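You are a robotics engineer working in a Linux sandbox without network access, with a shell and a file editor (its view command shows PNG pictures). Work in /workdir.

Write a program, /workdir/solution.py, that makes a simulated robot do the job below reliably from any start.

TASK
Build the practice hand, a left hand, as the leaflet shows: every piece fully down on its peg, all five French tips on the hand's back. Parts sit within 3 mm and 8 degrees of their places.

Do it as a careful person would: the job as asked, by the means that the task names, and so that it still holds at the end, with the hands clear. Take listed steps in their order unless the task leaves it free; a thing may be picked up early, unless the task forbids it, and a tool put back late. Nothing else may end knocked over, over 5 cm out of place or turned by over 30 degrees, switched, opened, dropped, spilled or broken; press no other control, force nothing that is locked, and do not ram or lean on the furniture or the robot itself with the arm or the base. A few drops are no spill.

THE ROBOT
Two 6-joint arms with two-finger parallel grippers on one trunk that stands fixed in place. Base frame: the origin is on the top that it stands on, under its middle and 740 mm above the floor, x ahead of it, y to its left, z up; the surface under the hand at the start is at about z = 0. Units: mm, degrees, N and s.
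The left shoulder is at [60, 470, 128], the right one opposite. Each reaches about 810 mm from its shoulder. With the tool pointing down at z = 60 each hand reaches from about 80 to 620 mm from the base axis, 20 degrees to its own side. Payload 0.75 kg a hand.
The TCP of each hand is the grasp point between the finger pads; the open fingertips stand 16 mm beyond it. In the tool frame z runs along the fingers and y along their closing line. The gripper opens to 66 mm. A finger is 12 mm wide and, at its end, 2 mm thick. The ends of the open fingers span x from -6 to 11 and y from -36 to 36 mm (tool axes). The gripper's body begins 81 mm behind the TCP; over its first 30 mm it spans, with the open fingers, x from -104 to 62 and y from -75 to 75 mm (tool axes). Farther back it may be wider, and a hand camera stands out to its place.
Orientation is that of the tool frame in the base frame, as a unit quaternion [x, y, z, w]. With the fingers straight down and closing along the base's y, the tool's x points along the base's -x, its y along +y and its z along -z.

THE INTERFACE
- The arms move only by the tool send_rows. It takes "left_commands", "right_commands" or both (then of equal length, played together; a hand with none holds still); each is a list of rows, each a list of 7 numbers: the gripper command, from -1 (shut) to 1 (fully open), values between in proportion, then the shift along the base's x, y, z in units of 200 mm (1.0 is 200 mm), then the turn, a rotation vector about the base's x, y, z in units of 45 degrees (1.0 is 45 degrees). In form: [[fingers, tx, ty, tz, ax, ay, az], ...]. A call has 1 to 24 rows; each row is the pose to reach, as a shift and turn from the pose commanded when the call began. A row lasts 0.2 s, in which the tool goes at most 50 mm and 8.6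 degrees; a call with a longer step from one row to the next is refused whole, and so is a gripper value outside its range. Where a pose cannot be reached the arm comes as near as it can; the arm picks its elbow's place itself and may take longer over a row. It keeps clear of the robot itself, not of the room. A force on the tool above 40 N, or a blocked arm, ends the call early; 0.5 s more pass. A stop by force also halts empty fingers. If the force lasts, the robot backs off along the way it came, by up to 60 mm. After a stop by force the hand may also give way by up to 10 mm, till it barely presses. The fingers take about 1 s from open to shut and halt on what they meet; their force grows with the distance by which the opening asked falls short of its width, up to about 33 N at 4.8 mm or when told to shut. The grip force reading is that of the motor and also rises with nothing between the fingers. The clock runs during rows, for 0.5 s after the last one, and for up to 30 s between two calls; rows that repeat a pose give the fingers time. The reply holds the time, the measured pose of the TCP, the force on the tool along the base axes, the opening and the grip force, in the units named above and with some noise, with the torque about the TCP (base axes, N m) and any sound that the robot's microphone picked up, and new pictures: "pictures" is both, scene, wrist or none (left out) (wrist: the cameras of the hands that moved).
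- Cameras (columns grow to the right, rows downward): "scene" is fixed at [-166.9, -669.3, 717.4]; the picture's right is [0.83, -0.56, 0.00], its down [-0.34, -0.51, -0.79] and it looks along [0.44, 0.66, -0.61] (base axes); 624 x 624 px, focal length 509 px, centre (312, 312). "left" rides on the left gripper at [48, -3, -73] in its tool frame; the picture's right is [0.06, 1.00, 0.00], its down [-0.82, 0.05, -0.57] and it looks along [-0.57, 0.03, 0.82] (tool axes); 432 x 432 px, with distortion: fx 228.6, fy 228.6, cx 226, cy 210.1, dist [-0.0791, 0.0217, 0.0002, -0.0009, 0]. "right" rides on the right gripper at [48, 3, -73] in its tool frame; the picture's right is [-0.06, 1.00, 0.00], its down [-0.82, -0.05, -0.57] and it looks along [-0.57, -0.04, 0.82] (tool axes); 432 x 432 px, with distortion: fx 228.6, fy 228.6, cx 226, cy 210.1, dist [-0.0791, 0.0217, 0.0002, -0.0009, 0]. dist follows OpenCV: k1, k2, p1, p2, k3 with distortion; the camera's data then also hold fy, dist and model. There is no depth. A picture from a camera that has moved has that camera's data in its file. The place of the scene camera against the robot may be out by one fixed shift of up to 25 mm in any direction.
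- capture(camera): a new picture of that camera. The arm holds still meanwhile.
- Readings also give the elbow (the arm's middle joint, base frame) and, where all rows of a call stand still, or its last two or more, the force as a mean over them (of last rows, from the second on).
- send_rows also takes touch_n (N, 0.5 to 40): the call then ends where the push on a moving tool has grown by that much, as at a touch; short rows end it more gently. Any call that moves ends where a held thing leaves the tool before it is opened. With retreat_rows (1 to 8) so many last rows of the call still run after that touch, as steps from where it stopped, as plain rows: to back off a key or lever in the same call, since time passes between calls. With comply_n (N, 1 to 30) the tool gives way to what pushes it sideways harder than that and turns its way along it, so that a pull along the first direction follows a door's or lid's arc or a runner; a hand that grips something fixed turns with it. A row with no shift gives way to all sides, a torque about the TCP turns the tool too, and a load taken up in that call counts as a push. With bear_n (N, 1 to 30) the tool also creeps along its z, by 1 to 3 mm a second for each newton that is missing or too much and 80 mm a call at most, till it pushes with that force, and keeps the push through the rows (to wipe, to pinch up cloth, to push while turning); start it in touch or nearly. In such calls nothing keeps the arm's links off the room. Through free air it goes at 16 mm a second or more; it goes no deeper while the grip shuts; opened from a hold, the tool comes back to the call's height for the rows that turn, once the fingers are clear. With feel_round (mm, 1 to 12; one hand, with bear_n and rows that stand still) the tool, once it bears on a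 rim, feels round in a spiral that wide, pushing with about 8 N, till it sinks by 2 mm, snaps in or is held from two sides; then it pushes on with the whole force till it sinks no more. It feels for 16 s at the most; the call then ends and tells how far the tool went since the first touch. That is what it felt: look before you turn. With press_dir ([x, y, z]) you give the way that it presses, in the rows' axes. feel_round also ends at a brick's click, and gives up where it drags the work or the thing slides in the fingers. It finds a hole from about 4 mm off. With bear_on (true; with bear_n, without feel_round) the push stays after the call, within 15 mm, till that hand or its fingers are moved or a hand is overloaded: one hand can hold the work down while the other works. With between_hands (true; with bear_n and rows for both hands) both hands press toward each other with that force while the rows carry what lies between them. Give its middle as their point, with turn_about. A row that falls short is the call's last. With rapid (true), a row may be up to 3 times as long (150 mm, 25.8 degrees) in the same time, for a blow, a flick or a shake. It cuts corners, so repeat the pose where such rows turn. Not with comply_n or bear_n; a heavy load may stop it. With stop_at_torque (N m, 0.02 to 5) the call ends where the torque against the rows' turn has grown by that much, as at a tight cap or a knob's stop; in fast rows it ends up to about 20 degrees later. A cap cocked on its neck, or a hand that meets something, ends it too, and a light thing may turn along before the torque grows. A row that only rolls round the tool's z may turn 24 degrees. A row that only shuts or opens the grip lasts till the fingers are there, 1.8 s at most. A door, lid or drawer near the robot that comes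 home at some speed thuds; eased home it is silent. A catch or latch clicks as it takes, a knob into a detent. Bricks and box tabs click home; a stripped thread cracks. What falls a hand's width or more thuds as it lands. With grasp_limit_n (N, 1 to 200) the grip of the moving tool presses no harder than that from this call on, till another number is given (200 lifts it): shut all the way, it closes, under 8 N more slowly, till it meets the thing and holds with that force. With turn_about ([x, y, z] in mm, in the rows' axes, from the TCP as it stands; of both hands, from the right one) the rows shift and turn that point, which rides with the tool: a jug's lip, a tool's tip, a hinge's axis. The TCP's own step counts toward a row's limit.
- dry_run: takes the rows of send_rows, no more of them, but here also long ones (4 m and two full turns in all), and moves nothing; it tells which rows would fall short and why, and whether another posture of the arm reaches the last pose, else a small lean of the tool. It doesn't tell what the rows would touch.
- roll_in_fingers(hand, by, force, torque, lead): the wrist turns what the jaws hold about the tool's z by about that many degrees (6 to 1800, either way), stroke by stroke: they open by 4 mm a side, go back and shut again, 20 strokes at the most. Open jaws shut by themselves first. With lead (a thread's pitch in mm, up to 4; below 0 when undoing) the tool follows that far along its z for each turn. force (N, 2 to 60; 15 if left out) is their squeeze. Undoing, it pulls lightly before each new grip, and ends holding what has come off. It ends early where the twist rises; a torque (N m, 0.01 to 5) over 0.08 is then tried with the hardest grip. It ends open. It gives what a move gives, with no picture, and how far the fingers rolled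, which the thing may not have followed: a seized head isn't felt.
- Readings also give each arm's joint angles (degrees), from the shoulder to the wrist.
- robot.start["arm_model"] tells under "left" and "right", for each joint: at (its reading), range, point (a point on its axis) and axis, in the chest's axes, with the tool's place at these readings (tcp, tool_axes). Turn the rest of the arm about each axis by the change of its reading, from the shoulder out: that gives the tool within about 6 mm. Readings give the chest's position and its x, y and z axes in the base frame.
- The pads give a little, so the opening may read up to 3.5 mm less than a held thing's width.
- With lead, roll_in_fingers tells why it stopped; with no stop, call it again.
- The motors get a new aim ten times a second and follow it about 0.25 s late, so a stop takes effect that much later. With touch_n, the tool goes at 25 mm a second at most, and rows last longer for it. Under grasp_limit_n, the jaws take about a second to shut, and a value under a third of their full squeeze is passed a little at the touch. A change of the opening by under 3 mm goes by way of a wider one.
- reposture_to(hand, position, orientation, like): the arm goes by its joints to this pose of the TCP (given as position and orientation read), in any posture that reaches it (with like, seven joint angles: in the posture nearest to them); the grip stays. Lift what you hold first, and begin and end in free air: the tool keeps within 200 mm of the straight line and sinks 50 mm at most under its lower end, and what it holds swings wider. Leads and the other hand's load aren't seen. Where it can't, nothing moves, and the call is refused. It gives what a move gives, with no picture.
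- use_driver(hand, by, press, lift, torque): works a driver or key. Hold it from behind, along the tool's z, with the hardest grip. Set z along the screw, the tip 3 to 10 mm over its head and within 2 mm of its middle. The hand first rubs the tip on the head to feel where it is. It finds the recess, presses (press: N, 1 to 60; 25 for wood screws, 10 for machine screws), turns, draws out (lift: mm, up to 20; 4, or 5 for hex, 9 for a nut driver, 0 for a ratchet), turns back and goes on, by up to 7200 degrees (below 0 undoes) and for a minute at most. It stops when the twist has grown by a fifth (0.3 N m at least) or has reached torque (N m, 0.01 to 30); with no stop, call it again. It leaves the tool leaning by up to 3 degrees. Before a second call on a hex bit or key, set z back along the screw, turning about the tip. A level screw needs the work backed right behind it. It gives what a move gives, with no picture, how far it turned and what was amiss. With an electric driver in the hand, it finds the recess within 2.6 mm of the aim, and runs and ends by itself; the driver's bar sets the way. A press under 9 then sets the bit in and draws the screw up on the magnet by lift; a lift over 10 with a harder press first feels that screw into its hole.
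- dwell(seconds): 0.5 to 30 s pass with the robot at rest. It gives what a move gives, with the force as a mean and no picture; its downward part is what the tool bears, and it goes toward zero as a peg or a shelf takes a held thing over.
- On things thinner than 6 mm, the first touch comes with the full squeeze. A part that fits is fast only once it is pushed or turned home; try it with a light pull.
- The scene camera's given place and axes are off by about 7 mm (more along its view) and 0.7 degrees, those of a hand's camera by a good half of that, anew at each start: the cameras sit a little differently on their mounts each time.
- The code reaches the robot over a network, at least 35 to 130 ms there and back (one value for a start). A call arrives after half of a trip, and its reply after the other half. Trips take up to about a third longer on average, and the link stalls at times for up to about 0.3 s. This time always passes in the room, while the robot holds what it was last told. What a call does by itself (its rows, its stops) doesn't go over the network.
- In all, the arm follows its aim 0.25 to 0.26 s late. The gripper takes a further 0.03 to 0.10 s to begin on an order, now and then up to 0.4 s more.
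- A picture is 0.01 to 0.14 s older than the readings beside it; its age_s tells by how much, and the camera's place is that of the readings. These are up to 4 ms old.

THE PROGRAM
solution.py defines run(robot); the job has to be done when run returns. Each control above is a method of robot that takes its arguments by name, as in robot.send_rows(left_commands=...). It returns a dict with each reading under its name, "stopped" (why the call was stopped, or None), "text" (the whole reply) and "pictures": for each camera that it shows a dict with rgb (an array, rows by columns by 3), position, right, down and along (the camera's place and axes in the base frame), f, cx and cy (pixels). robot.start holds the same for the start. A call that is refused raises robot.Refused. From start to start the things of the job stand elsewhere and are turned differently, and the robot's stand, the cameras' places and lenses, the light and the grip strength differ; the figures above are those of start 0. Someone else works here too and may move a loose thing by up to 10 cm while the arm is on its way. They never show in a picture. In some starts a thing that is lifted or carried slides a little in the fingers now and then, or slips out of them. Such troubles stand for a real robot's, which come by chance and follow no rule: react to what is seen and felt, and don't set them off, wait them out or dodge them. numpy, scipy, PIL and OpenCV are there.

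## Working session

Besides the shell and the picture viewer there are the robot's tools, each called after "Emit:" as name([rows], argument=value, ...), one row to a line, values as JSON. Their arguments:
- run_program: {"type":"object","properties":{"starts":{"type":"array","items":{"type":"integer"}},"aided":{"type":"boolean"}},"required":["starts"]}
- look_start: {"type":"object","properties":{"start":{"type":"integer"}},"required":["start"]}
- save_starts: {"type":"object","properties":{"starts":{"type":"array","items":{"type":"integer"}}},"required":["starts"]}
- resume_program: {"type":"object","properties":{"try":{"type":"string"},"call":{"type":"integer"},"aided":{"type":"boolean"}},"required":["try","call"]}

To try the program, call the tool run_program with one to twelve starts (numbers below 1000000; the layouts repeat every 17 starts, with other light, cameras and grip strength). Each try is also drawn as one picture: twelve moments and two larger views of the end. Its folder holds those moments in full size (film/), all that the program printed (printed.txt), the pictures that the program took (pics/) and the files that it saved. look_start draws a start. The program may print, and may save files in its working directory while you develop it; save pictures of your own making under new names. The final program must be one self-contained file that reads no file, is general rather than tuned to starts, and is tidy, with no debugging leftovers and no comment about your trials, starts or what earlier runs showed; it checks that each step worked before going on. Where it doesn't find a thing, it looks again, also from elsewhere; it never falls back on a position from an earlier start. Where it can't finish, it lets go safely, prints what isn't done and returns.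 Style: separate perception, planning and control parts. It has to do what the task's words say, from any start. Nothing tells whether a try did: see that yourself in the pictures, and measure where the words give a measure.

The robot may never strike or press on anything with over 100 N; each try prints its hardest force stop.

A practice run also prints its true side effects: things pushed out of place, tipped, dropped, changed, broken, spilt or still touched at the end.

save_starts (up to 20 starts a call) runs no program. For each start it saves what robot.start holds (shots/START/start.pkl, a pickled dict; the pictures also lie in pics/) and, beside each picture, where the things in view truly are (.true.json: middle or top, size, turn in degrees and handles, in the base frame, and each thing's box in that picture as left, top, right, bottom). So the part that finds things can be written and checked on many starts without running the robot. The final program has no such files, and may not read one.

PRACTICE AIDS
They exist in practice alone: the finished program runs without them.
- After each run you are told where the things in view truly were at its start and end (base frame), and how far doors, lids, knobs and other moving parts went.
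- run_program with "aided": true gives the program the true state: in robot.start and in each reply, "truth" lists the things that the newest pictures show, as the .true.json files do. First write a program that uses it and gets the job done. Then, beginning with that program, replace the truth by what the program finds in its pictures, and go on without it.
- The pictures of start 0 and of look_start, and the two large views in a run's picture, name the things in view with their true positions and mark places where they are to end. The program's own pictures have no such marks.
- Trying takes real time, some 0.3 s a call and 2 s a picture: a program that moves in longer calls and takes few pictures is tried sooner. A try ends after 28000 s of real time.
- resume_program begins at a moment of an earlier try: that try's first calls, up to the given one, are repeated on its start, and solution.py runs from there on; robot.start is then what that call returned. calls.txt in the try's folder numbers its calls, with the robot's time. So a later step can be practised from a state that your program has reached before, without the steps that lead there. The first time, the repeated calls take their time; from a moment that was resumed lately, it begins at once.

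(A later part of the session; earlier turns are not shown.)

```bash
cd /workdir; ls; wc -l src/*.py; cat solution.py
```

```text
dev
pics
runs
shots
solution.py
src
start0
   145 src/a_geometry.py
   169 src/b_models.py
   181 src/c_tracing.py
   186 src/d_belief.py
   107 src/e_world.py
   320 src/f_finding.py
   206 src/g_space.py
    47 src/h_looks.py
   218 src/i_grasps.py
   187 src/k_control.py
   233 src/m_moves.py
   110 src/n_scout.py
   205 src/p_job.py
  2314 total
import sys; sys.path.insert(0,'/workdir/dev')
from dbg import *
drive(globals())
```

```bash
cd /workdir; cat src/a_*.py src/b_*.py
```

```text
"""Builds the practice hand: wrist, cuff, palm, finger joints and tips, each pushed down on its peg.

Parts of this file: geometry, models, perception, planning, control, the job.
Lengths are in mm and angles in radians, unless a name says otherwise. A pose is a 4 x 4 matrix.
"""
import contextlib
import copy
import functools
import itertools

import cv2
import numpy as np
from scipy.optimize import least_squares
from scipy.spatial import ConvexHull
from scipy.spatial.distance import cdist
from scipy.spatial.transform import Rotation

# ======================================================================================== geometry

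DEG = np.pi / 180
HANDS = ("left", "right")
SIDE = {"left": -1, "right": 1}
VERBOSE = [1]  #dbg
log = lambda *a, level=1: print(*a) if level <= VERBOSE[0] else None  #dbg
keep = lambda *a: None  #dbg
tw = lambda t: ' '.join('%.1f' % v for v in t / [1, 1, 1, DEG, DEG, DEG])  #dbg


def shift(x=0.0, y=0.0, z=0.0):
    pose = np.eye(4)
    pose[:3, 3] = x, y, z
    return pose


def turn(axis, angle):
    pose = np.eye(4)
    i, j = (axis + 1) % 3, (axis + 2) % 3
    pose[i, i] = pose[j, j] = np.cos(angle)
    pose[j, i] = np.sin(angle)
    pose[i, j] = -pose[j, i]
    return pose


def make_pose(rotation, position):
    pose = np.eye(4)
    pose[:3, :3], pose[:3, 3] = rotation, position
    return pose


def inverse(pose):
    return make_pose(pose[:3, :3].T, -pose[:3, :3].T @ pose[:3, 3])


def carry(pose, points):
    return np.asarray(points, float) @ pose[:3, :3].T + pose[:3, 3]


def nudge(twist):
    """The pose of a small shift and rotation vector."""
    return make_pose(cv2.Rodrigues(np.array(twist[3:], float))[0], twist[:3])


def twist_of(pose):
    return np.r_[pose[:3, 3], Rotation.from_matrix(pose[:3, :3]).as_rotvec()]


def adjoint(pose):
    """Takes a twist in the pose's own axes to the outer frame."""
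    rotation, (x, y, z) = pose[:3, :3], pose[:3, 3]
    matrix = np.zeros((6, 6))
    matrix[:3, :3] = matrix[3:, 3:] = rotation
    matrix[:3, 3:] = np.array([[0, -z, y], [z, 0, -x], [-y, x, 0]]) @ rotation
    return matrix


def gap_between(a, b):
    """Distance and angle between two poses."""
    twist = twist_of(inverse(a) @ b)
    return np.linalg.norm(twist[:3]), np.linalg.norm(twist[3:])


def blend(a, b, share):
    twist = twist_of(inverse(a) @ b)
    return a @ nudge(twist * share)


def unit(vector):
    return np.asarray(vector, float) / max(np.linalg.norm(vector), 1e-9)


def wrap(angle, period=2 * np.pi):
    return (angle + period / 2) % period - period / 2


def yaw_of(pose):
    return np.arctan2(pose[1, 0], pose[0, 0])


def lean_of(pose):
    return np.arccos(np.clip(pose[2, 2], -1, 1))


SHOULDER = {hand: np.array([60.0, -470.0 * SIDE[hand], 128.0]) for hand in HANDS}
UPPER_ARM, FOREARM, HAND_LENGTH = (59.55, 0.0, 300.0), 300.0, 199.7
JOINT_AXES = (2, 1, 1, 2, 1, 2)


def joint_frames(hand, joints):
    """The frame behind each joint, and that of the tool."""
    links = (SHOULDER[hand], (0, 0, 0), UPPER_ARM, (0, 0, FOREARM), (0, 0, 0), (0, 0, 0))
    pose, frames = np.eye(4), []
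    for link, axis, angle in zip(links, JOINT_AXES, joints):
        pose = pose @ shift(*link) @ turn(axis, angle * (SIDE[hand] if axis == 2 else 1))
        frames.append(pose)
    return frames + [pose @ shift(z=HAND_LENGTH)]


def tool_pose(hand, joints):
    return joint_frames(hand, joints)[-1]


def joint_twists(hand, frames):
    """Column by column, the twist (base frame) that each joint gives."""
    columns = []
    for frame, axis in zip(frames, JOINT_AXES):
        direction = frame[:3, axis] * (SIDE[hand] if axis == 2 else 1)
        x, y, z = frame[:3, 3]
        a, b, c = direction
        columns.append((y * c - z * b, z * a - x * c, x * b - y * a, a, b, c))
    return np.array(columns).T


def joints_for(hand, poses):
    """Joint angles (elbow up, wrist bent down) that give one or many tool poses; nan out of reach."""
    x, y, z = np.moveaxis(poses[..., :3, 3] - poses[..., :3, 2] * HAND_LENGTH - SHOULDER[hand], -1, 0)
    upper, crook = np.hypot(UPPER_ARM[0], UPPER_ARM[2]), np.arctan2(UPPER_ARM[0], UPPER_ARM[2])
    cosine = (x * x + y * y + z * z - upper ** 2 - FOREARM ** 2) / (2 * upper * FOREARM)
    bend, swing = np.arccos(np.where(abs(cosine) > 1, np.nan, cosine)), np.arctan2(y, x)
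    raised = np.arctan2(np.hypot(x, y), z) - np.arctan2(FOREARM * np.sin(bend), upper + FOREARM * np.cos(bend))
    cs, ss, cp, sp = np.cos(swing), np.sin(swing), np.cos(raised + bend), np.sin(raised + bend)
    rest = np.einsum("ij...,...jk->ik...", [[cs * cp, ss * cp, -sp], [-ss, cs, 0 * cs], [cs * sp, ss * sp, cp]],
                     poses[..., :3, :3])
    side = SIDE[hand]
    return np.stack([side * swing, raised - crook, bend + crook, side * np.arctan2(rest[1, 2], rest[0, 2]),
                     np.arccos(np.clip(rest[2, 2], -1, 1)), side * np.arctan2(rest[2, 1], -rest[2, 0])], -1)
# ========================================================================================== models
# Every thing is a list of convex solids. A piece's origin is the middle of its socket's mouth,
# z runs up the hand, x toward the thumb, and the back of the hand faces -y.

SKIN, WHITE, PINK, GOLD, DARK, TEAL, GREY, JAW = range(8)
BOARD_SIZE, BOARD_TOP = (309.0, 659.5), 6.0
STUDS = [(x, y, 8, 3) for x in (100, 15.5, -69) for y in (118, 174, 230, 286)]
STUDS += [(-80, -141, 9, 4), (-80, -221, 9, 4), (106, -196, 12, 7), (28, -150, 12, 7)]
FINGER_PEG, THUMB_PEG, WRIST_PEG = (8.35, 5.65, 11.0), (11.2, 7.25, 12.0), (22.1, 12.05, 18.0)
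KNUCKLES = [shift(x, 0, z) @ turn(1, splay * DEG)
            for x, z, splay in ((-34.5, 74, -9.3), (-12, 84, -2.7), (10.5, 88, 1.8), (33, 83, 7.7))]
THUMB_ROOT = shift(54, 0, 44) @ turn(1, 26.7 * DEG)


class Solid:
    """A convex solid of one stuff."""

    def __init__(self, points, stuff=GREY, traced=True):
        self.points, self.stuff, self.traced = np.array(points, float), stuff, traced
        self.planes = np.unique(ConvexHull(self.points).equations.round(4), axis=0).astype(np.float32)
        self.middle = (self.points.min(0) + self.points.max(0)) / 2
        self.radius = np.linalg.norm(self.points - self.middle, axis=1).max()

    def entry(self, eye, rays):
        """How far along each ray it is entered; inf where the ray misses."""
        slope = self.planes[:, :3] @ rays.T.astype(np.float32)
        height = (self.planes[:, :3] @ eye.astype(np.float32) + self.planes[:, 3])[:, None]
        with np.errstate(divide="ignore", invalid="ignore"):
            reach = -height / slope
        near = np.where(slope < 0, reach, 0).max(0)
        far = np.where(slope >= 0, reach, np.inf).min(0)
        return np.where(near < far, near, np.inf)

    def distance(self, points):
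        """A lower bound of each point's distance; below zero inside."""
        return (np.float32(points) @ self.planes[:, :3].T + self.planes[:, 3]).max(1)


def oval(a, b, z, x=0.0, y=0.0, power=2.28, count=28):
    angles = np.arange(count) * 2 * np.pi / count
    ring = np.c_[np.cos(angles), np.sin(angles)]
    return np.c_[np.sign(ring) * abs(ring) ** (2 / power) * (a, b) + (x, y), np.full(count, z)]


def loft(rings, **style):
    return np.vstack([oval(*ring, **style) for ring in rings])


def box(xs, ys, zs):
    return np.array(list(itertools.product(xs, ys, zs)), float)


def peg(size, seat):
    width, depth, height = size
    rings = [box((inset - width / 2, width / 2 - inset), (inset - depth / 2, depth / 2 - inset), (z,))
             for inset, z in ((0, -0.5), (0, height - 2.5), (1.25, height))]
    return Solid(carry(seat, np.vstack(rings)), WHITE)


def joint_solids(rings, height, peg_size):
    return [Solid(loft(rings[:3]), SKIN), Solid(loft(rings[2:]), SKIN), peg(peg_size, shift(z=height))]


def tip_solids(rings, nail, curve):
    def patch(rows, across):
        return [(u * half, curve * (u * half) ** 2 - back + thick, z)
                for half, back, z in rows for u in across for thick in (0, 0.8)]
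    return [Solid(loft(rings), SKIN), Solid(patch(nail[:3], (-1, -0.5, 0, 0.5, 1)), PINK),
            Solid(patch(nail[2:], (-1, -0.5, 0)), WHITE), Solid(patch(nail[2:], (0, 0.5, 1)), WHITE)]


def palm_solids():
    rings = ((21.9, 17.1, 0), (31.5, 16.6, 18), (40.8, 14.9, 45), (42, 13.1, 62), (39.7, 10.7, 71), (26.7, 4.9, 77, 6.3))
    solids = [Solid(loft(rings, power=2.98, count=36), SKIN)]
    for seat in KNUCKLES:
        knuckle = loft(((9.2, 8.8, -0.2), (10.1, 11.3, -7.2), (10.2, 12.8, -17.2)))
        solids += [Solid(carry(seat, knuckle), SKIN), peg(FINGER_PEG, seat)]
    ball = loft(((11.2, 10.4, -0.3), (14.8, 14.5, -20.3), (11.8, 13.6, -35.3), (4.6, 5.2, -45.3)))
    return solids + [Solid(carry(THUMB_ROOT, ball), SKIN), peg(THUMB_PEG, THUMB_ROOT)]


def cuff_solids(count=24):
    rings = np.array([oval(33.7 - wall, 26.55 - wall, z, power=2, count=count) for wall in (0, 3) for z in (0, 12)])
    return [Solid(rings[:, [n, (n + 1) % count]].reshape(-1, 3), GOLD) for n in range(count)]


def board_solids():
    xs, ys = np.linspace(-0.5, 0.5, 5) * BOARD_SIZE[0], np.linspace(-0.5, 0.5, 9) * BOARD_SIZE[1]
    return [Solid(box(xs[i:i + 2], ys[j:j + 2], (0, BOARD_TOP)), TEAL, i in (0, 3) or j in (0, 7))
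            for i in range(4) for j in range(8)]


SHAPES = {
    "board": board_solids(),
    "stand": [Solid(loft(((61.8, 61.8, 0), (61.8, 61.8, 11.3), (50, 50, 15), (30, 30, 17.8)), power=2, count=48), DARK),
              peg(WRIST_PEG, shift(z=18))],
    "wrist piece": joint_solids(((28, 20.8, 0), (27, 20, 10.9), (26.5, 19.8, 26.1), (24.8, 17.3, 43.5)), 44, WRIST_PEG),
    "cuff": cuff_solids(),
    "palm": palm_solids(),
    "thumb joint": joint_solids(((11.5, 10.4, 0), (11.2, 10.3, 6.9), (10.95, 10.2, 16.5), (11.1, 9.85, 27.5)), 28, THUMB_PEG),
    "long joint": joint_solids(((9.35, 8.9, 0), (9.1, 8.7, 8.9), (9.05, 8.75, 21.4), (8.95, 8.55, 35.7)), 36, FINGER_PEG),
    "short joint": joint_solids(((8.7, 8.3, 0), (8.8, 8.35, 5.2), (8.6, 8.25, 12.5), (8.3, 7.8, 20.8)), 21, FINGER_PEG),
    "fingertip": tip_solids(
        ((8.1, 7.7, 0), (8.45, 7.55, 8.6), (8.1, 7.1, 15.3), (7.05, 5.9, 20.2, 0, -0.15), (5.45, 4.6, 23.2, 0, -0.25),
         (1.1, 1.2, 24.7, 0, -0.3)),
        ((3, 8, 8.3), (6.6, 8.6, 14.4), (6.9, 8.55, 23.6), (6, 8.1, 27.3), (2.6, 8.2, 31)), 0.075),
    "thumb tip": tip_solids(
        ((10.75, 9.75, 0), (11.3, 9.65, 10.2), (10.7, 8.9, 18), (9.1, 6.9, 23.8), (7, 5.35, 27.3), (1, 1, 29)),
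        ((4.1, 10.1, 10.1), (8.5, 10.4, 15.6), (8.7, 10.5, 27.3), (7.5, 10.1, 31.5), (3.2, 10.1, 35.5)), 0.05),
}

NEEDED = {"wrist piece": 1, "cuff": 1, "palm": 1, "thumb joint": 1, "long joint": 4, "short joint": 4, "thumb tip": 1,
          "fingertip": 4}
EITHER_WAY = ("wrist piece", "cuff", "thumb joint", "long joint", "short joint")
SHEET = turn(1, 30 * DEG)
LEAFLET = Solid(carry(SHEET, box((0, 8), (-216, 216), (0, 304))))
LEAFLET_BLOTS = ((159.5, 189.5, 36, 13), (-19, 24.5, 30, 11), (-131.5, 63.5, 45, 45))
MAST = [Solid(loft(((44, 44, 0), (44, 44, 45)), power=2, count=12)),
        Solid(loft(((24, 24, 45), (24, 24, 100, -5)), power=2, count=12)),
        Solid(loft(((24, 24, 100, -5), (24, 24, 470, -170)), power=2, count=12))]


def thinned(points, spacing):
    return points[np.unique(np.round(points / spacing), axis=0, return_index=True)[1]]


def skin_points(solids, spacing):
    """Points all over the solids."""
    points = []
    for solid in solids:
        for a, b, c in solid.points[ConvexHull(solid.points).simplices]:
            count = int(max(np.linalg.norm(a - b), np.linalg.norm(a - c), np.linalg.norm(b - c)) / spacing) + 1
            points += [(a * i + b * j + c * (count - i - j)) / count for i in range(count + 1) for j in range(count + 1 - i)]
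    return thinned(np.array(points), spacing)


CLOUDS = {kind: skin_points(solids, {"stand": 14, "palm": 7, "wrist piece": 8}.get(kind, 5))
          for kind, solids in SHAPES.items() if kind != "board"}
CORNERS = {kind: np.vstack([solid.points for solid in solids]) for kind, solids in SHAPES.items()}
HULLS = {kind: Solid(thinned(cloud, 7)) for kind, cloud in CLOUDS.items()}
MIDDLES = {kind: cloud.mean(0) for kind, cloud in CLOUDS.items()}
CORES = {kind: np.vstack([0.65 * thinned(solid.points, 6) + 0.35 * solid.middle
                          for solid in SHAPES[kind] if solid.stuff in (SKIN, GOLD)]) for kind in NEEDED}


def floor_under(board, points, rim=0.0):
    """The height of the board or the table at these points."""
    return BOARD_TOP * (abs(carry(inverse(board), points)[..., :2]) < np.array(BOARD_SIZE) / 2 + rim).all(-1)


def stands(pose):
    return lean_of(pose) < 30 * DEG


OPEN = 66.0
PAD = np.array([3.6, 0, 16.8])
JAW_RINGS = ((-1.3, 8.6, 0.05, 1.7, 16.8), (-19.6, 19.1, 5.15, 24.6, -35))


def jaw_solids(side):
    """The wedge of one finger and the carriage behind it, from the plane in which the tips meet."""
    wedge = np.vstack([box((x0, x1), (side * y0, side * y1), (z,)) for x0, x1, y0, y1, z in JAW_RINGS])
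    root = np.vstack([box((-21, 21), (side * 4.5, side * 48), (-38,)), box((-31, 25), (side * 6.5, side * 48), (-75,))])
    return [Solid(wedge, JAW), Solid(root, JAW, False)]


JAWS = {side: jaw_solids(side) for side in (-1, 1)}
```

```bash
cd /workdir; cat src/c_*.py src/d_*.py src/e_*.py
```

```text
# ============================================================================ perception: pictures


def soft(value, level, width):
    return 1 / (1 + np.exp(np.clip((level - value) / width, -30, 30)))


def likeness(rgb):
    """For each colour, how much it looks like each stuff (last axis)."""
    r, g, b = rgb[..., 0], rgb[..., 1], rgb[..., 2]
    red, yellow, light = (r - g) / (r + g + 20), (g - b) / (g + b + 20), (r + g + b) / 3
    warm, teal = soft(red + yellow, 0.15, 0.02), soft(-red, 0.09, 0.02)
    gold = soft(yellow - 1.6 * red, 0.08, 0.025) * warm
    pink = soft(0.35 * red - yellow, 0.0, 0.012) * soft(red, 0.09, 0.015)
    plain, bright = (1 - warm) * (1 - teal) * (1 - pink), soft(light, 55, 6)
    return np.stack([warm * (1 - gold) * (1 - pink) * soft(r, 38, 4), plain * bright, pink, gold * soft(r, 38, 4),
                     plain * soft(-light, -105, 10), teal, plain * bright, soft(-np.maximum(r, g), -48, 5)], -1)


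def white_balance(images):
    """The gains that make the table and the walls grey."""
    colours = np.vstack([image[::3, ::3].reshape(-1, 3) for image in images]).astype(float)
    colours = colours[(colours.min(1) > 95) & (colours.max(1) < 245)]
    casts, cast = np.log(colours[:, [0, 2]] / colours[:, 1:2]), np.array([0.02, -0.05])
    for radius in (0.3, 0.15, 0.06, 0.04):
        near = casts[np.linalg.norm(casts - cast, axis=1) < radius]
        cast = np.median(near, 0) if len(near) else cast
    return np.exp(-np.float32([cast[0], 0, cast[1]]))


def edge_channels():
    """For an edge from one stuff to another: the mix of red, green and blue that falls there, and by how much."""
    table = np.zeros((8, 8, 4), np.float32)
    for stuffs, others, mix, step in (
            ((SKIN,), (WHITE, TEAL, GREY, DARK), (1, 0, -1), 45),
            ((GOLD,), (WHITE, TEAL, GREY, DARK), (0.5, 0.5, -1), 45),
            ((GOLD,), (SKIN,), (-0.5, 1.5, -1), 40),
            ((SKIN,), (PINK,), (-0.3, 1.3, -1), 18),
            ((PINK,), (WHITE, TEAL, GREY), (1, -1, 0), 30),
            ((WHITE,), (TEAL, DARK), (1, 0, 0), 60),
            ((TEAL,), (DARK,), (-1, 0.5, 0.5), 22),
            ((GREY,), (TEAL, DARK), (1, 0, 0), 70)):
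        for a, b in itertools.product(stuffs, others):
            table[a, b], table[b, a] = (*mix, step), (*np.negative(mix), step)
    table[JAW, [SKIN, WHITE, TEAL, GREY]] = (0, -0.5, -0.5, 40)
    return table


CHANNELS = edge_channels()


class Picture:
    """An image with its lens. Places in it are given as xy: x / z and y / z in the camera's axes."""

    def __init__(self, shot, balance):
        self.image, self.balance = cv2.GaussianBlur(np.ascontiguousarray(shot["rgb"]), (0, 0), 0.5), balance
        self.focal = np.array([shot["f"], shot.get("fy", shot["f"])])
        self.centre = np.array([shot["cx"], shot["cy"]])
        self.dist = np.array(shot.get("dist", np.zeros(5)), float)
        self.size, self.pixel = len(self.image), 1 / shot["f"]

    def pixels(self, xy):
        k1, k2, p1, p2, k3 = self.dist
        x, y = xy[..., 0], xy[..., 1]
        r2 = x * x + y * y
        gain = 1 + r2 * (k1 + r2 * (k2 + r2 * k3))
        bent = np.stack([x * gain + 2 * p1 * x * y + p2 * (r2 + 2 * x * x),
                         y * gain + p1 * (r2 + 2 * y * y) + 2 * p2 * x * y], -1)
        return bent * self.focal + self.centre

    def shows(self, xy, margin=4):
        uv = self.pixels(xy)
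        return (abs(xy).max(-1) < 1.2) & (uv.min(-1) > margin) & (uv.max(-1) < self.size - 1 - margin)

    def colours(self, xy):
        """The colours at a two-dimensional array of places."""
        uv = self.pixels(xy).astype(np.float32)
        return cv2.remap(self.image, uv[..., 0], uv[..., 1], cv2.INTER_LINEAR, borderMode=cv2.BORDER_REPLICATE) * self.balance


def first_hits(placed, rays):
    """Depth and stuff of what each ray meets first, of solids with their poses in the camera's axes."""
    depth, stuff = np.full(len(rays), np.inf), np.full(len(rays), GREY)
    ways = rays / np.linalg.norm(rays, axis=1, keepdims=True)
    for solid, pose in placed:
        middle = pose[:3, :3] @ solid.middle + pose[:3, 3]
        room = middle @ middle - solid.radius ** 2
        near = np.flatnonzero(ways @ middle > np.sqrt(room)) if room > 0 else np.arange(len(rays))
        if len(near):
            entry = solid.entry(-pose[:3, :3].T @ pose[:3, 3], rays[near] @ pose[:3, :3])
            first = entry < depth[near]
            depth[near[first]], stuff[near[first]] = entry[first], solid.stuff
    return depth, stuff


def outline(solid, pose, step):
    """Points along a solid's outline (camera's axes) with the outward normal in the picture."""
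    seen = carry(pose, solid.points)
    if seen[:, 2].min() < 12:
        return np.zeros((0, 5))
    xy = seen[:, :2] / seen[:, 2:]
    if (xy.min(0) > 1.1).any() or (xy.max(0) < -1.1).any():
        return np.zeros((0, 5))
    ring = cv2.convexHull(np.float32(xy * 100), returnPoints=False)[:, 0]
    after = np.r_[ring[1:], ring[0]]
    sides = xy[after] - xy[ring]
    lengths = np.hypot(sides[:, 0], sides[:, 1]) + 1e-12
    ends = np.cumsum(lengths)
    count = int(min(max(ends[-1] / step, 10), 140))
    along = (np.arange(count) + 0.5) * ends[-1] / count
    k = np.searchsorted(ends, along)
    a, b, share = seen[ring[k]], seen[after[k]], 1 - (ends[k] - along) / lengths[k]
    share = share * a[:, 2] / (share * a[:, 2] + (1 - share) * b[:, 2])
    return np.column_stack([a + share[:, None] * (b - a), sides[k, 1] / lengths[k], -sides[k, 0] / lengths[k]])


def find_edges(picture, xy, normals, inner, outer, reach):
    """How many pixels along each normal the picture shows an edge between these stuffs, and how clearly."""
    steps = np.arange(-int(2 * reach) - 6, int(2 * reach) + 7) * 0.5
    strips = picture.colours(xy[:, None] + normals[:, None] * (steps * picture.pixel)[:, None])
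    channel = CHANNELS[inner, outer]
    level = np.einsum("nkc,nc->nk", strips, channel[:, :3]) / channel[:, 3:]
    fall = level[:, 4:-8] - level[:, 8:-4]
    shade = np.clip(np.maximum(strips[:, 2:-10], strips[:, 10:-2]).max(2) / 130, 0.35, 1)
    like = likeness(strips)
    own = np.take_along_axis(like, inner[:, None, None], 2)[..., 0]
    other = np.take_along_axis(like, outer[:, None, None], 2)[..., 0]
    against_anything = (np.isin(inner, (SKIN, GOLD, JAW)) & (outer != PINK))[:, None]
    other = np.where(against_anything, 1 - own, other + 0.5 * (1 - own) * (inner == WHITE)[:, None] * like[..., TEAL])
    fits = np.maximum(own[:, 1:-11], own[:, 3:-9]) * np.maximum(other[:, 9:-3], other[:, 11:-1])
    peak = np.zeros(fall.shape, bool)
    peak[:, 1:-1] = (fall[:, 1:-1] >= fall[:, :-2]) & (fall[:, 1:-1] > fall[:, 2:])
    quality, at = np.clip(fall / shade / 0.45, 0, 1) * fits * peak, steps[6:-6]
    best = np.clip(np.argmax(quality * np.exp(-0.7 * (at / reach) ** 2), 1), 1, len(at) - 2)
    rows = np.arange(len(xy))
    a, b, c = fall[rows, best - 1], fall[rows, best], fall[rows, best + 1]
    return at[best] + 0.5 * np.clip(0.5 * (a - c) / np.minimum(a - 2 * b + c, -1e-6), -1, 1), quality[rows, best]


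class Edges:
    """The visible outline of one thing in one picture, and where the picture has it."""

    def __init__(self, points, normals, offsets, quality, pixel):
        self.points, self.normals, self.offsets, self.quality, self.pixel = points, normals, offsets, quality, pixel

    def agreement(self, slack=1.0):
        """The share of the outline that lies on edges of the picture."""
        return float(np.mean(np.minimum(self.quality / 0.4, 1) * np.exp(-0.5 * (self.offsets / slack) ** 2)))

    def equations(self, slack):
        """Normal equations for the thing's twist in the camera's axes."""
        depth = self.points[:, 2:]
        across = np.c_[self.normals, -(self.normals * self.points[:, :2] / depth).sum(1)] / depth / self.pixel
        slopes = np.c_[across, np.cross(self.points, across)]
        weights = (self.quality > 0.2) * self.quality / (1 + (self.offsets / slack) ** 2) / (0.3 + slack) ** 2
        return slopes.T @ (slopes * weights[:, None]), slopes.T @ (self.offsets * weights)


def trace(picture, things, wanted, reach):
    """Edges for the wanted keys of things, a dict of (solids, pose in the camera's axes)."""
    step = max(2.5, reach / 4) * picture.pixel
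    rows = [np.c_[ring, np.tile((n, solid.stuff), (len(ring), 1))]
            for n, key in enumerate(wanted) for solid in things[key][0] if solid.traced
            for ring in [outline(solid, things[key][1], step)] if len(ring)]
    rows = np.vstack(rows + [np.zeros((0, 7))])
    rows = rows[picture.shows(rows[:, :2] / rows[:, 2:3])]
    xy, normals, count = rows[:, :2] / rows[:, 2:3], rows[:, 3:5], len(rows)
    aside = 1.5 * picture.pixel * normals
    depth, stuff = first_hits([(solid, pose) for solids, pose in things.values() for solid in solids],
                              np.c_[np.vstack([xy, xy - aside, xy + aside]), np.ones(3 * count)])
    inner, outer = rows[:, 6].astype(int), stuff[2 * count:]
    keep = (depth[:count] > rows[:, 2] - 1) & (depth[2 * count:] > rows[:, 2] - 6)
    keep &= (stuff[count:2 * count] == inner) & (CHANNELS[inner, outer, 3] > 0)
    if not keep.any():
        return {}
    rows = rows[keep]
    offsets, quality = find_edges(picture, xy[keep], normals[keep], inner[keep], outer[keep], reach)
    return {key: Edges(rows[own, :3], rows[own, 3:5], offsets[own], quality[own], picture.pixel)
            for n, key in enumerate(wanted) for own in [rows[:, 5] == n] if own.sum() >= 6}


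# ============================================================================== perception: belief
# One Gaussian covers the errors of the arms' readings, the cameras' mounts and the poses of all things.


def spread(across, up, lean, spin):
    """Standard deviations of a twist, from mm and degrees."""
    return np.array([across, across, up, lean * DEG, lean * DEG, spin * DEG])


class Belief:
    SLOTS = 96

    def __init__(self):
        self.mean, self.cov = np.zeros(6 * self.SLOTS), np.zeros((6 * self.SLOTS, 6 * self.SLOTS))
        self.free = [slice(6 * n, 6 * n + 6) for n in reversed(range(self.SLOTS))]

    def claim(self, deviations):
        slot = self.free.pop()
        self.reset(slot, np.diag(np.square(deviations)))
        return slot

    def reset(self, slot, cov=0.0):
        self.mean[slot] = self.cov[slot] = self.cov[:, slot] = 0
        self.cov[slot, slot] = cov

    def release(self, slot):
        self.reset(slot)
        self.free.append(slot)

    def follow(self, slot, share, deviations):
        """A new slot that keeps a share of what is known of another."""
        new = self.free.pop()
        self.mean[new] = share * self.mean[slot]
        self.cov[new] = share * self.cov[slot]
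        self.cov[:, new] = share * self.cov[:, slot]
        self.cov[new, new] += (1 - share ** 2) * np.diag(np.square(deviations))
        return new

    def settle(self, measure, stages):
        """Takes in a measurement, which gives normal equations at the present mean for each stage."""
        live = np.flatnonzero(np.diag(self.cov))
        pairs = np.ix_(live, live)
        start, prior = self.mean[live], self.cov[pairs]
        for stage in stages:
            weight, pull = measure(stage)
            system = np.eye(len(live)) + prior @ weight[pairs]
            self.mean[live] = start + np.linalg.solve(system, prior @ (pull[live] + weight[pairs] @ (self.mean[live] - start)))
        after = np.linalg.solve(system, prior)
        self.cov[pairs] = (after + after.T) / 2


class Frame:
    """An uncertain pose, fixed to the room, to another frame or to an arm's tool."""

    def __init__(self, belief, parent, pose, deviations):
        self.belief, self.parent, self.anchor, self.slot = belief, parent, pose, belief.claim(deviations)

    def locate(self, stances=None):
        """The pose in the room, and its twist for each unknown."""
        outer, slopes = self.parent.locate(stances) if self.parent else (np.eye(4), np.zeros((6, len(self.belief.mean))))
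        anchor = outer @ self.anchor
        pose = anchor @ nudge(self.belief.mean[self.slot])
        slopes[:, self.slot] += adjoint(make_pose(anchor[:3, :3], pose[:3, 3]))
        return pose, slopes

    @property
    def pose(self):
        return self.locate()[0]

    @property
    def local(self):
        return self.anchor @ nudge(self.belief.mean[self.slot])

    def put(self, parent, pose, deviations, axes=np.eye(4)):
        """Forgets what was known. The deviations hold about axes given in the frame's own."""
        self.parent, self.anchor = parent, pose
        self.belief.reset(self.slot)
        self.loosen(deviations, axes)

    def loosen(self, deviations, axes=np.eye(4)):
        root = adjoint(axes) * deviations
        self.belief.cov[self.slot, self.slot] += root @ root.T


class Stance:
    """An arm's readings at one moment, with the part of their error that changes from place to place."""

    def __init__(self, joints, opening, slot):
        self.joints, self.opening, self.slot = joints, opening, slot


class Tool:
    """Where an arm's tool truly is, given the readings of its motors."""
    MASSES = ((1, (30, 0, 170), 1.0), (2, (0, 0, 130), 0.7), (5, (0, 0, 90), 0.9))
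    GIVE = np.array([0, 0, 0.07, 0.2, 0.03, 0]) * DEG
    USUAL_TORQUE = np.array([0, 6.0, 3.4, 0, 0, 0])
    WOBBLE = spread(0.5, 0.5, 0.15, 0.2)

    def __init__(self, belief, hand, joints, opening):
        self.belief, self.hand = belief, hand
        self.offsets = belief.claim(np.array([2, 2, 2, 2.5, 2.5, 2.5]) * DEG)
        self.give = belief.claim(np.array([0, 0.02, 0.05, 0.12, 0.1, 0]) * DEG)
        self.foot = Frame(belief, None, shift(*SHOULDER[hand]), spread(5, 3, 0.4, 0))
        self.stance = Stance(joints, opening, belief.claim(self.WOBBLE))

    def moved(self, joints, opening):
        """Starts a new stance and returns the old one."""
        old = self.stance
        share = 0.995 * np.exp(-(np.linalg.norm(joints - old.joints) / (22 * DEG)) ** 1.5)
        self.stance = Stance(joints, opening, self.belief.follow(old.slot, share, self.WOBBLE))
        return old

    def torques(self, joints):
        frames = joint_frames(self.hand, joints)
        twists, torques = joint_twists(self.hand, frames), -self.USUAL_TORQUE
        for link, middle, mass in self.MASSES:
            x, y, _ = carry(frames[link], middle)
            torques[:link + 1] -= (twists[2] + twists[3] * y - twists[4] * x)[:link + 1] * mass * 9.81e-3
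        return torques

    def bent(self, joints):
        mean = self.belief.mean
        return joints + mean[self.offsets] + (self.GIVE + mean[self.give]) * self.torques(joints)

    def root(self):
        return self.foot.local @ shift(*-SHOULDER[self.hand])

    def locate(self, stances=None):
        stance = stances[self.hand] if stances else self.stance
        frames, root, slopes = joint_frames(self.hand, self.bent(stance.joints)), self.root(), self.foot.locate()[1]
        slopes[:, self.offsets] = adjoint(root) @ joint_twists(self.hand, frames)
        slopes[:, self.give] = slopes[:, self.offsets] * self.torques(stance.joints)
        slopes[:, stance.slot] = adjoint(root @ frames[-1])
        return root @ frames[-1] @ nudge(self.belief.mean[stance.slot]), slopes

    @property
    def pose(self):
        return self.locate()[0]

    def pose_at(self, joints):
        return self.root() @ tool_pose(self.hand, self.bent(joints))

    def rough_readings(self, poses):
        """The readings for many poses at once, leaving out how the links give."""
        return joints_for(self.hand, inverse(self.root()) @ poses) - self.belief.mean[self.offsets]

    def readings_for(self, pose, nearby=False):
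        """The readings at which the tool has this pose. Nearby, the present local error holds too."""
        rough = self.rough_readings(pose @ inverse(nudge(self.belief.mean[self.stance.slot])) if nearby else pose)
        return 2 * rough + self.belief.mean[self.offsets] - self.bent(rough)


class Thing(Frame):
    inspected, under_way, failures = False, False, 0

    def __init__(self, belief, kind, parent, pose, deviations):
        super().__init__(belief, parent, pose, deviations)
        self.kind, self.solids = kind, SHAPES[kind]

    @property
    def middle(self):
        return carry(self.pose, MIDDLES[self.kind])


class View:
    """A picture, the camera that took it and the stances of both arms at that time."""

    def __init__(self, picture, camera, stances):
        self.picture, self.camera, self.stances, self.edges = picture, camera, stances, {}

    @property
    def pose(self):
        return self.camera.locate(self.stances)[0]


def blurred(weight, pull, pose, size, slack):
    """Weakens normal equations by what a model and a picture cannot tell about a thing at this pose."""
    middle = pose[:3, 3]
    far = np.linalg.norm(middle)
    floor = np.diag(spread(0.0006 * far, 0.0006 * far, 8 / size, 8 / size) ** 2)
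    floor[:3, :3] += np.outer(middle, middle) * (0.0006 * far / size) ** 2
    lever = adjoint(shift(*middle))
    system = np.eye(6) + weight @ lever @ floor @ lever.T * (slack / 0.5) ** 2
    return np.linalg.solve(system, weight), np.linalg.solve(system, pull)


def shot_pose(shot):
    return make_pose(Rotation.from_matrix(np.c_[shot["right"], shot["down"], shot["along"]]).as_matrix(), shot["position"])


def read_pose(reply, hand):
    return make_pose(Rotation.from_quat(reply[hand + "_orientation"]).as_matrix(), reply[hand + "_position"])


def read_joints(reply, hand):
    return np.delete(reply[hand + "_joint angles"], 2) * DEG


COARSE = ((40, 16), (30, 10), (20, 6), (12, 3), (7, 1.5), (4, 0.8), (3, 0.5))
MEDIUM = ((12, 5), (8, 2.5), (5, 1.2), (3, 0.6), (2, 0.5))
FINE = ((5, 2), (3, 1), (2, 0.5), (2, 0.5))


class World:
    """What is believed of the robot and of the things, and how pictures correct it."""

    def __init__(self, start):
        self.belief = Belief()
        self.tools = {hand: Tool(self.belief, hand, read_joints(start, hand), start[hand + "_gripper_width"]) for hand in HANDS}
        self.cameras = {"scene": Frame(self.belief, None, shot_pose(start["pictures"]["scene"]), spread(17, 20, 0.7, 0.7))}
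        for hand in HANDS:
            mount = inverse(read_pose(start, hand)) @ shot_pose(start["pictures"][hand])
            self.cameras[hand] = Frame(self.belief, self.tools[hand], mount, spread(4, 5, 0.35, 0.35))
        self.balance = {name: white_balance([shot["rgb"]]) for name, shot in start["pictures"].items()}
        self.things, self.views, self.old_stances = [], [], []
        self.board = self.stand = self.leaflet = None
        self.clutter = np.zeros((0, 4))

    def add(self, kind, parent, pose, deviations):
        self.things.append(Thing(self.belief, kind, parent, pose, deviations))
        return self.things[-1]

    def remove(self, thing):
        self.things.remove(thing)
        self.belief.release(thing.slot)

    def loose(self):
        return [thing for thing in self.things if thing.kind in NEEDED and not thing.parent]

    def open_table(self, points):
        """Whether points lie on the table, and not under the leaflet, on an arm's foot or on a cloth."""
        x, y, _ = np.moveaxis(carry(inverse(self.leaflet), points), -1, 0)
        free = (abs(x + 183) < 340) & (abs(points[..., 1]) < 530) & ~((x > 0) & (abs(y) < 220))
        for a, b, _, radius in [(*SHOULDER[hand], 105) for hand in HANDS] + list(self.clutter):
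            free &= np.hypot(points[..., 0] - a, points[..., 1] - b) > radius
        return free

    def note(self, hand, joints, opening):
        """Takes in an arm's newest readings."""
        tool = self.tools[hand]
        self.old_stances.append(tool.moved(joints, opening))
        used = [stance for view in self.views for stance in view.stances.values()]
        for stance in [stance for stance in self.old_stances if stance not in used]:
            self.old_stances.remove(stance)
            self.belief.release(stance.slot)

    def view(self, name, shot):
        """Keeps a new picture until forget_views."""
        stances = {hand: tool.stance for hand, tool in self.tools.items()}
        self.views.append(View(Picture(shot, self.balance[name]), self.cameras[name], stances))
        return self.views[-1]

    def forget_views(self):
        self.views = []

    def arrange(self, view):
        """Things and jaws in a view: solids and pose in the camera's axes, and that pose's twist for each unknown."""
        camera, camera_slopes = view.camera.locate(view.stances)
        back = inverse(camera)
        located = {thing: (thing.solids, *thing.locate(view.stances)) for thing in self.things}
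        for hand, tool in self.tools.items():
            pose, slopes = tool.locate(view.stances)
            for side, solids in JAWS.items():
                located[hand, side] = solids, pose @ shift(y=side * view.stances[hand].opening / 2), slopes
        into_camera = adjoint(back)
        return ({key: (solids, back @ pose) for key, (solids, pose, _) in located.items()},
                {key: into_camera @ (slopes - camera_slopes) for key, (_, _, slopes) in located.items()})

    def check(self, views, stages):
        """Fits all things and jaws to the views."""
        self.fit(views, [*self.things, *itertools.product(HANDS, JAWS)], stages)

    def fit(self, views, wanted, stages):
        """Corrects the belief till the outlines of the wanted things lie on the edges in the views."""
        def measure(stage):
            reach, slack = stage
            count = len(self.belief.mean)
            left, right, pull = [np.zeros((1, count))], [np.zeros((1, count))], np.zeros(count)
            for view in views:
                scene, slopes = self.arrange(view)
                view.edges = trace(view.picture, scene, wanted, reach)
                for key, edges in view.edges.items():
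                    middle = edges.points.mean(0)
                    size = max(np.linalg.norm(edges.points - middle, axis=1).mean(), 5)
                    weight, push = blurred(*edges.equations(slack), shift(*middle), size, slack)
                    trust = soft(edges.agreement(2 * slack), 0.3, 0.06)
                    left.append(slopes[key])
                    right.append(trust * weight @ slopes[key])
                    pull += trust * push @ slopes[key]
            return np.vstack(left).T @ np.vstack(right), pull
        self.belief.settle(measure, stages)
```

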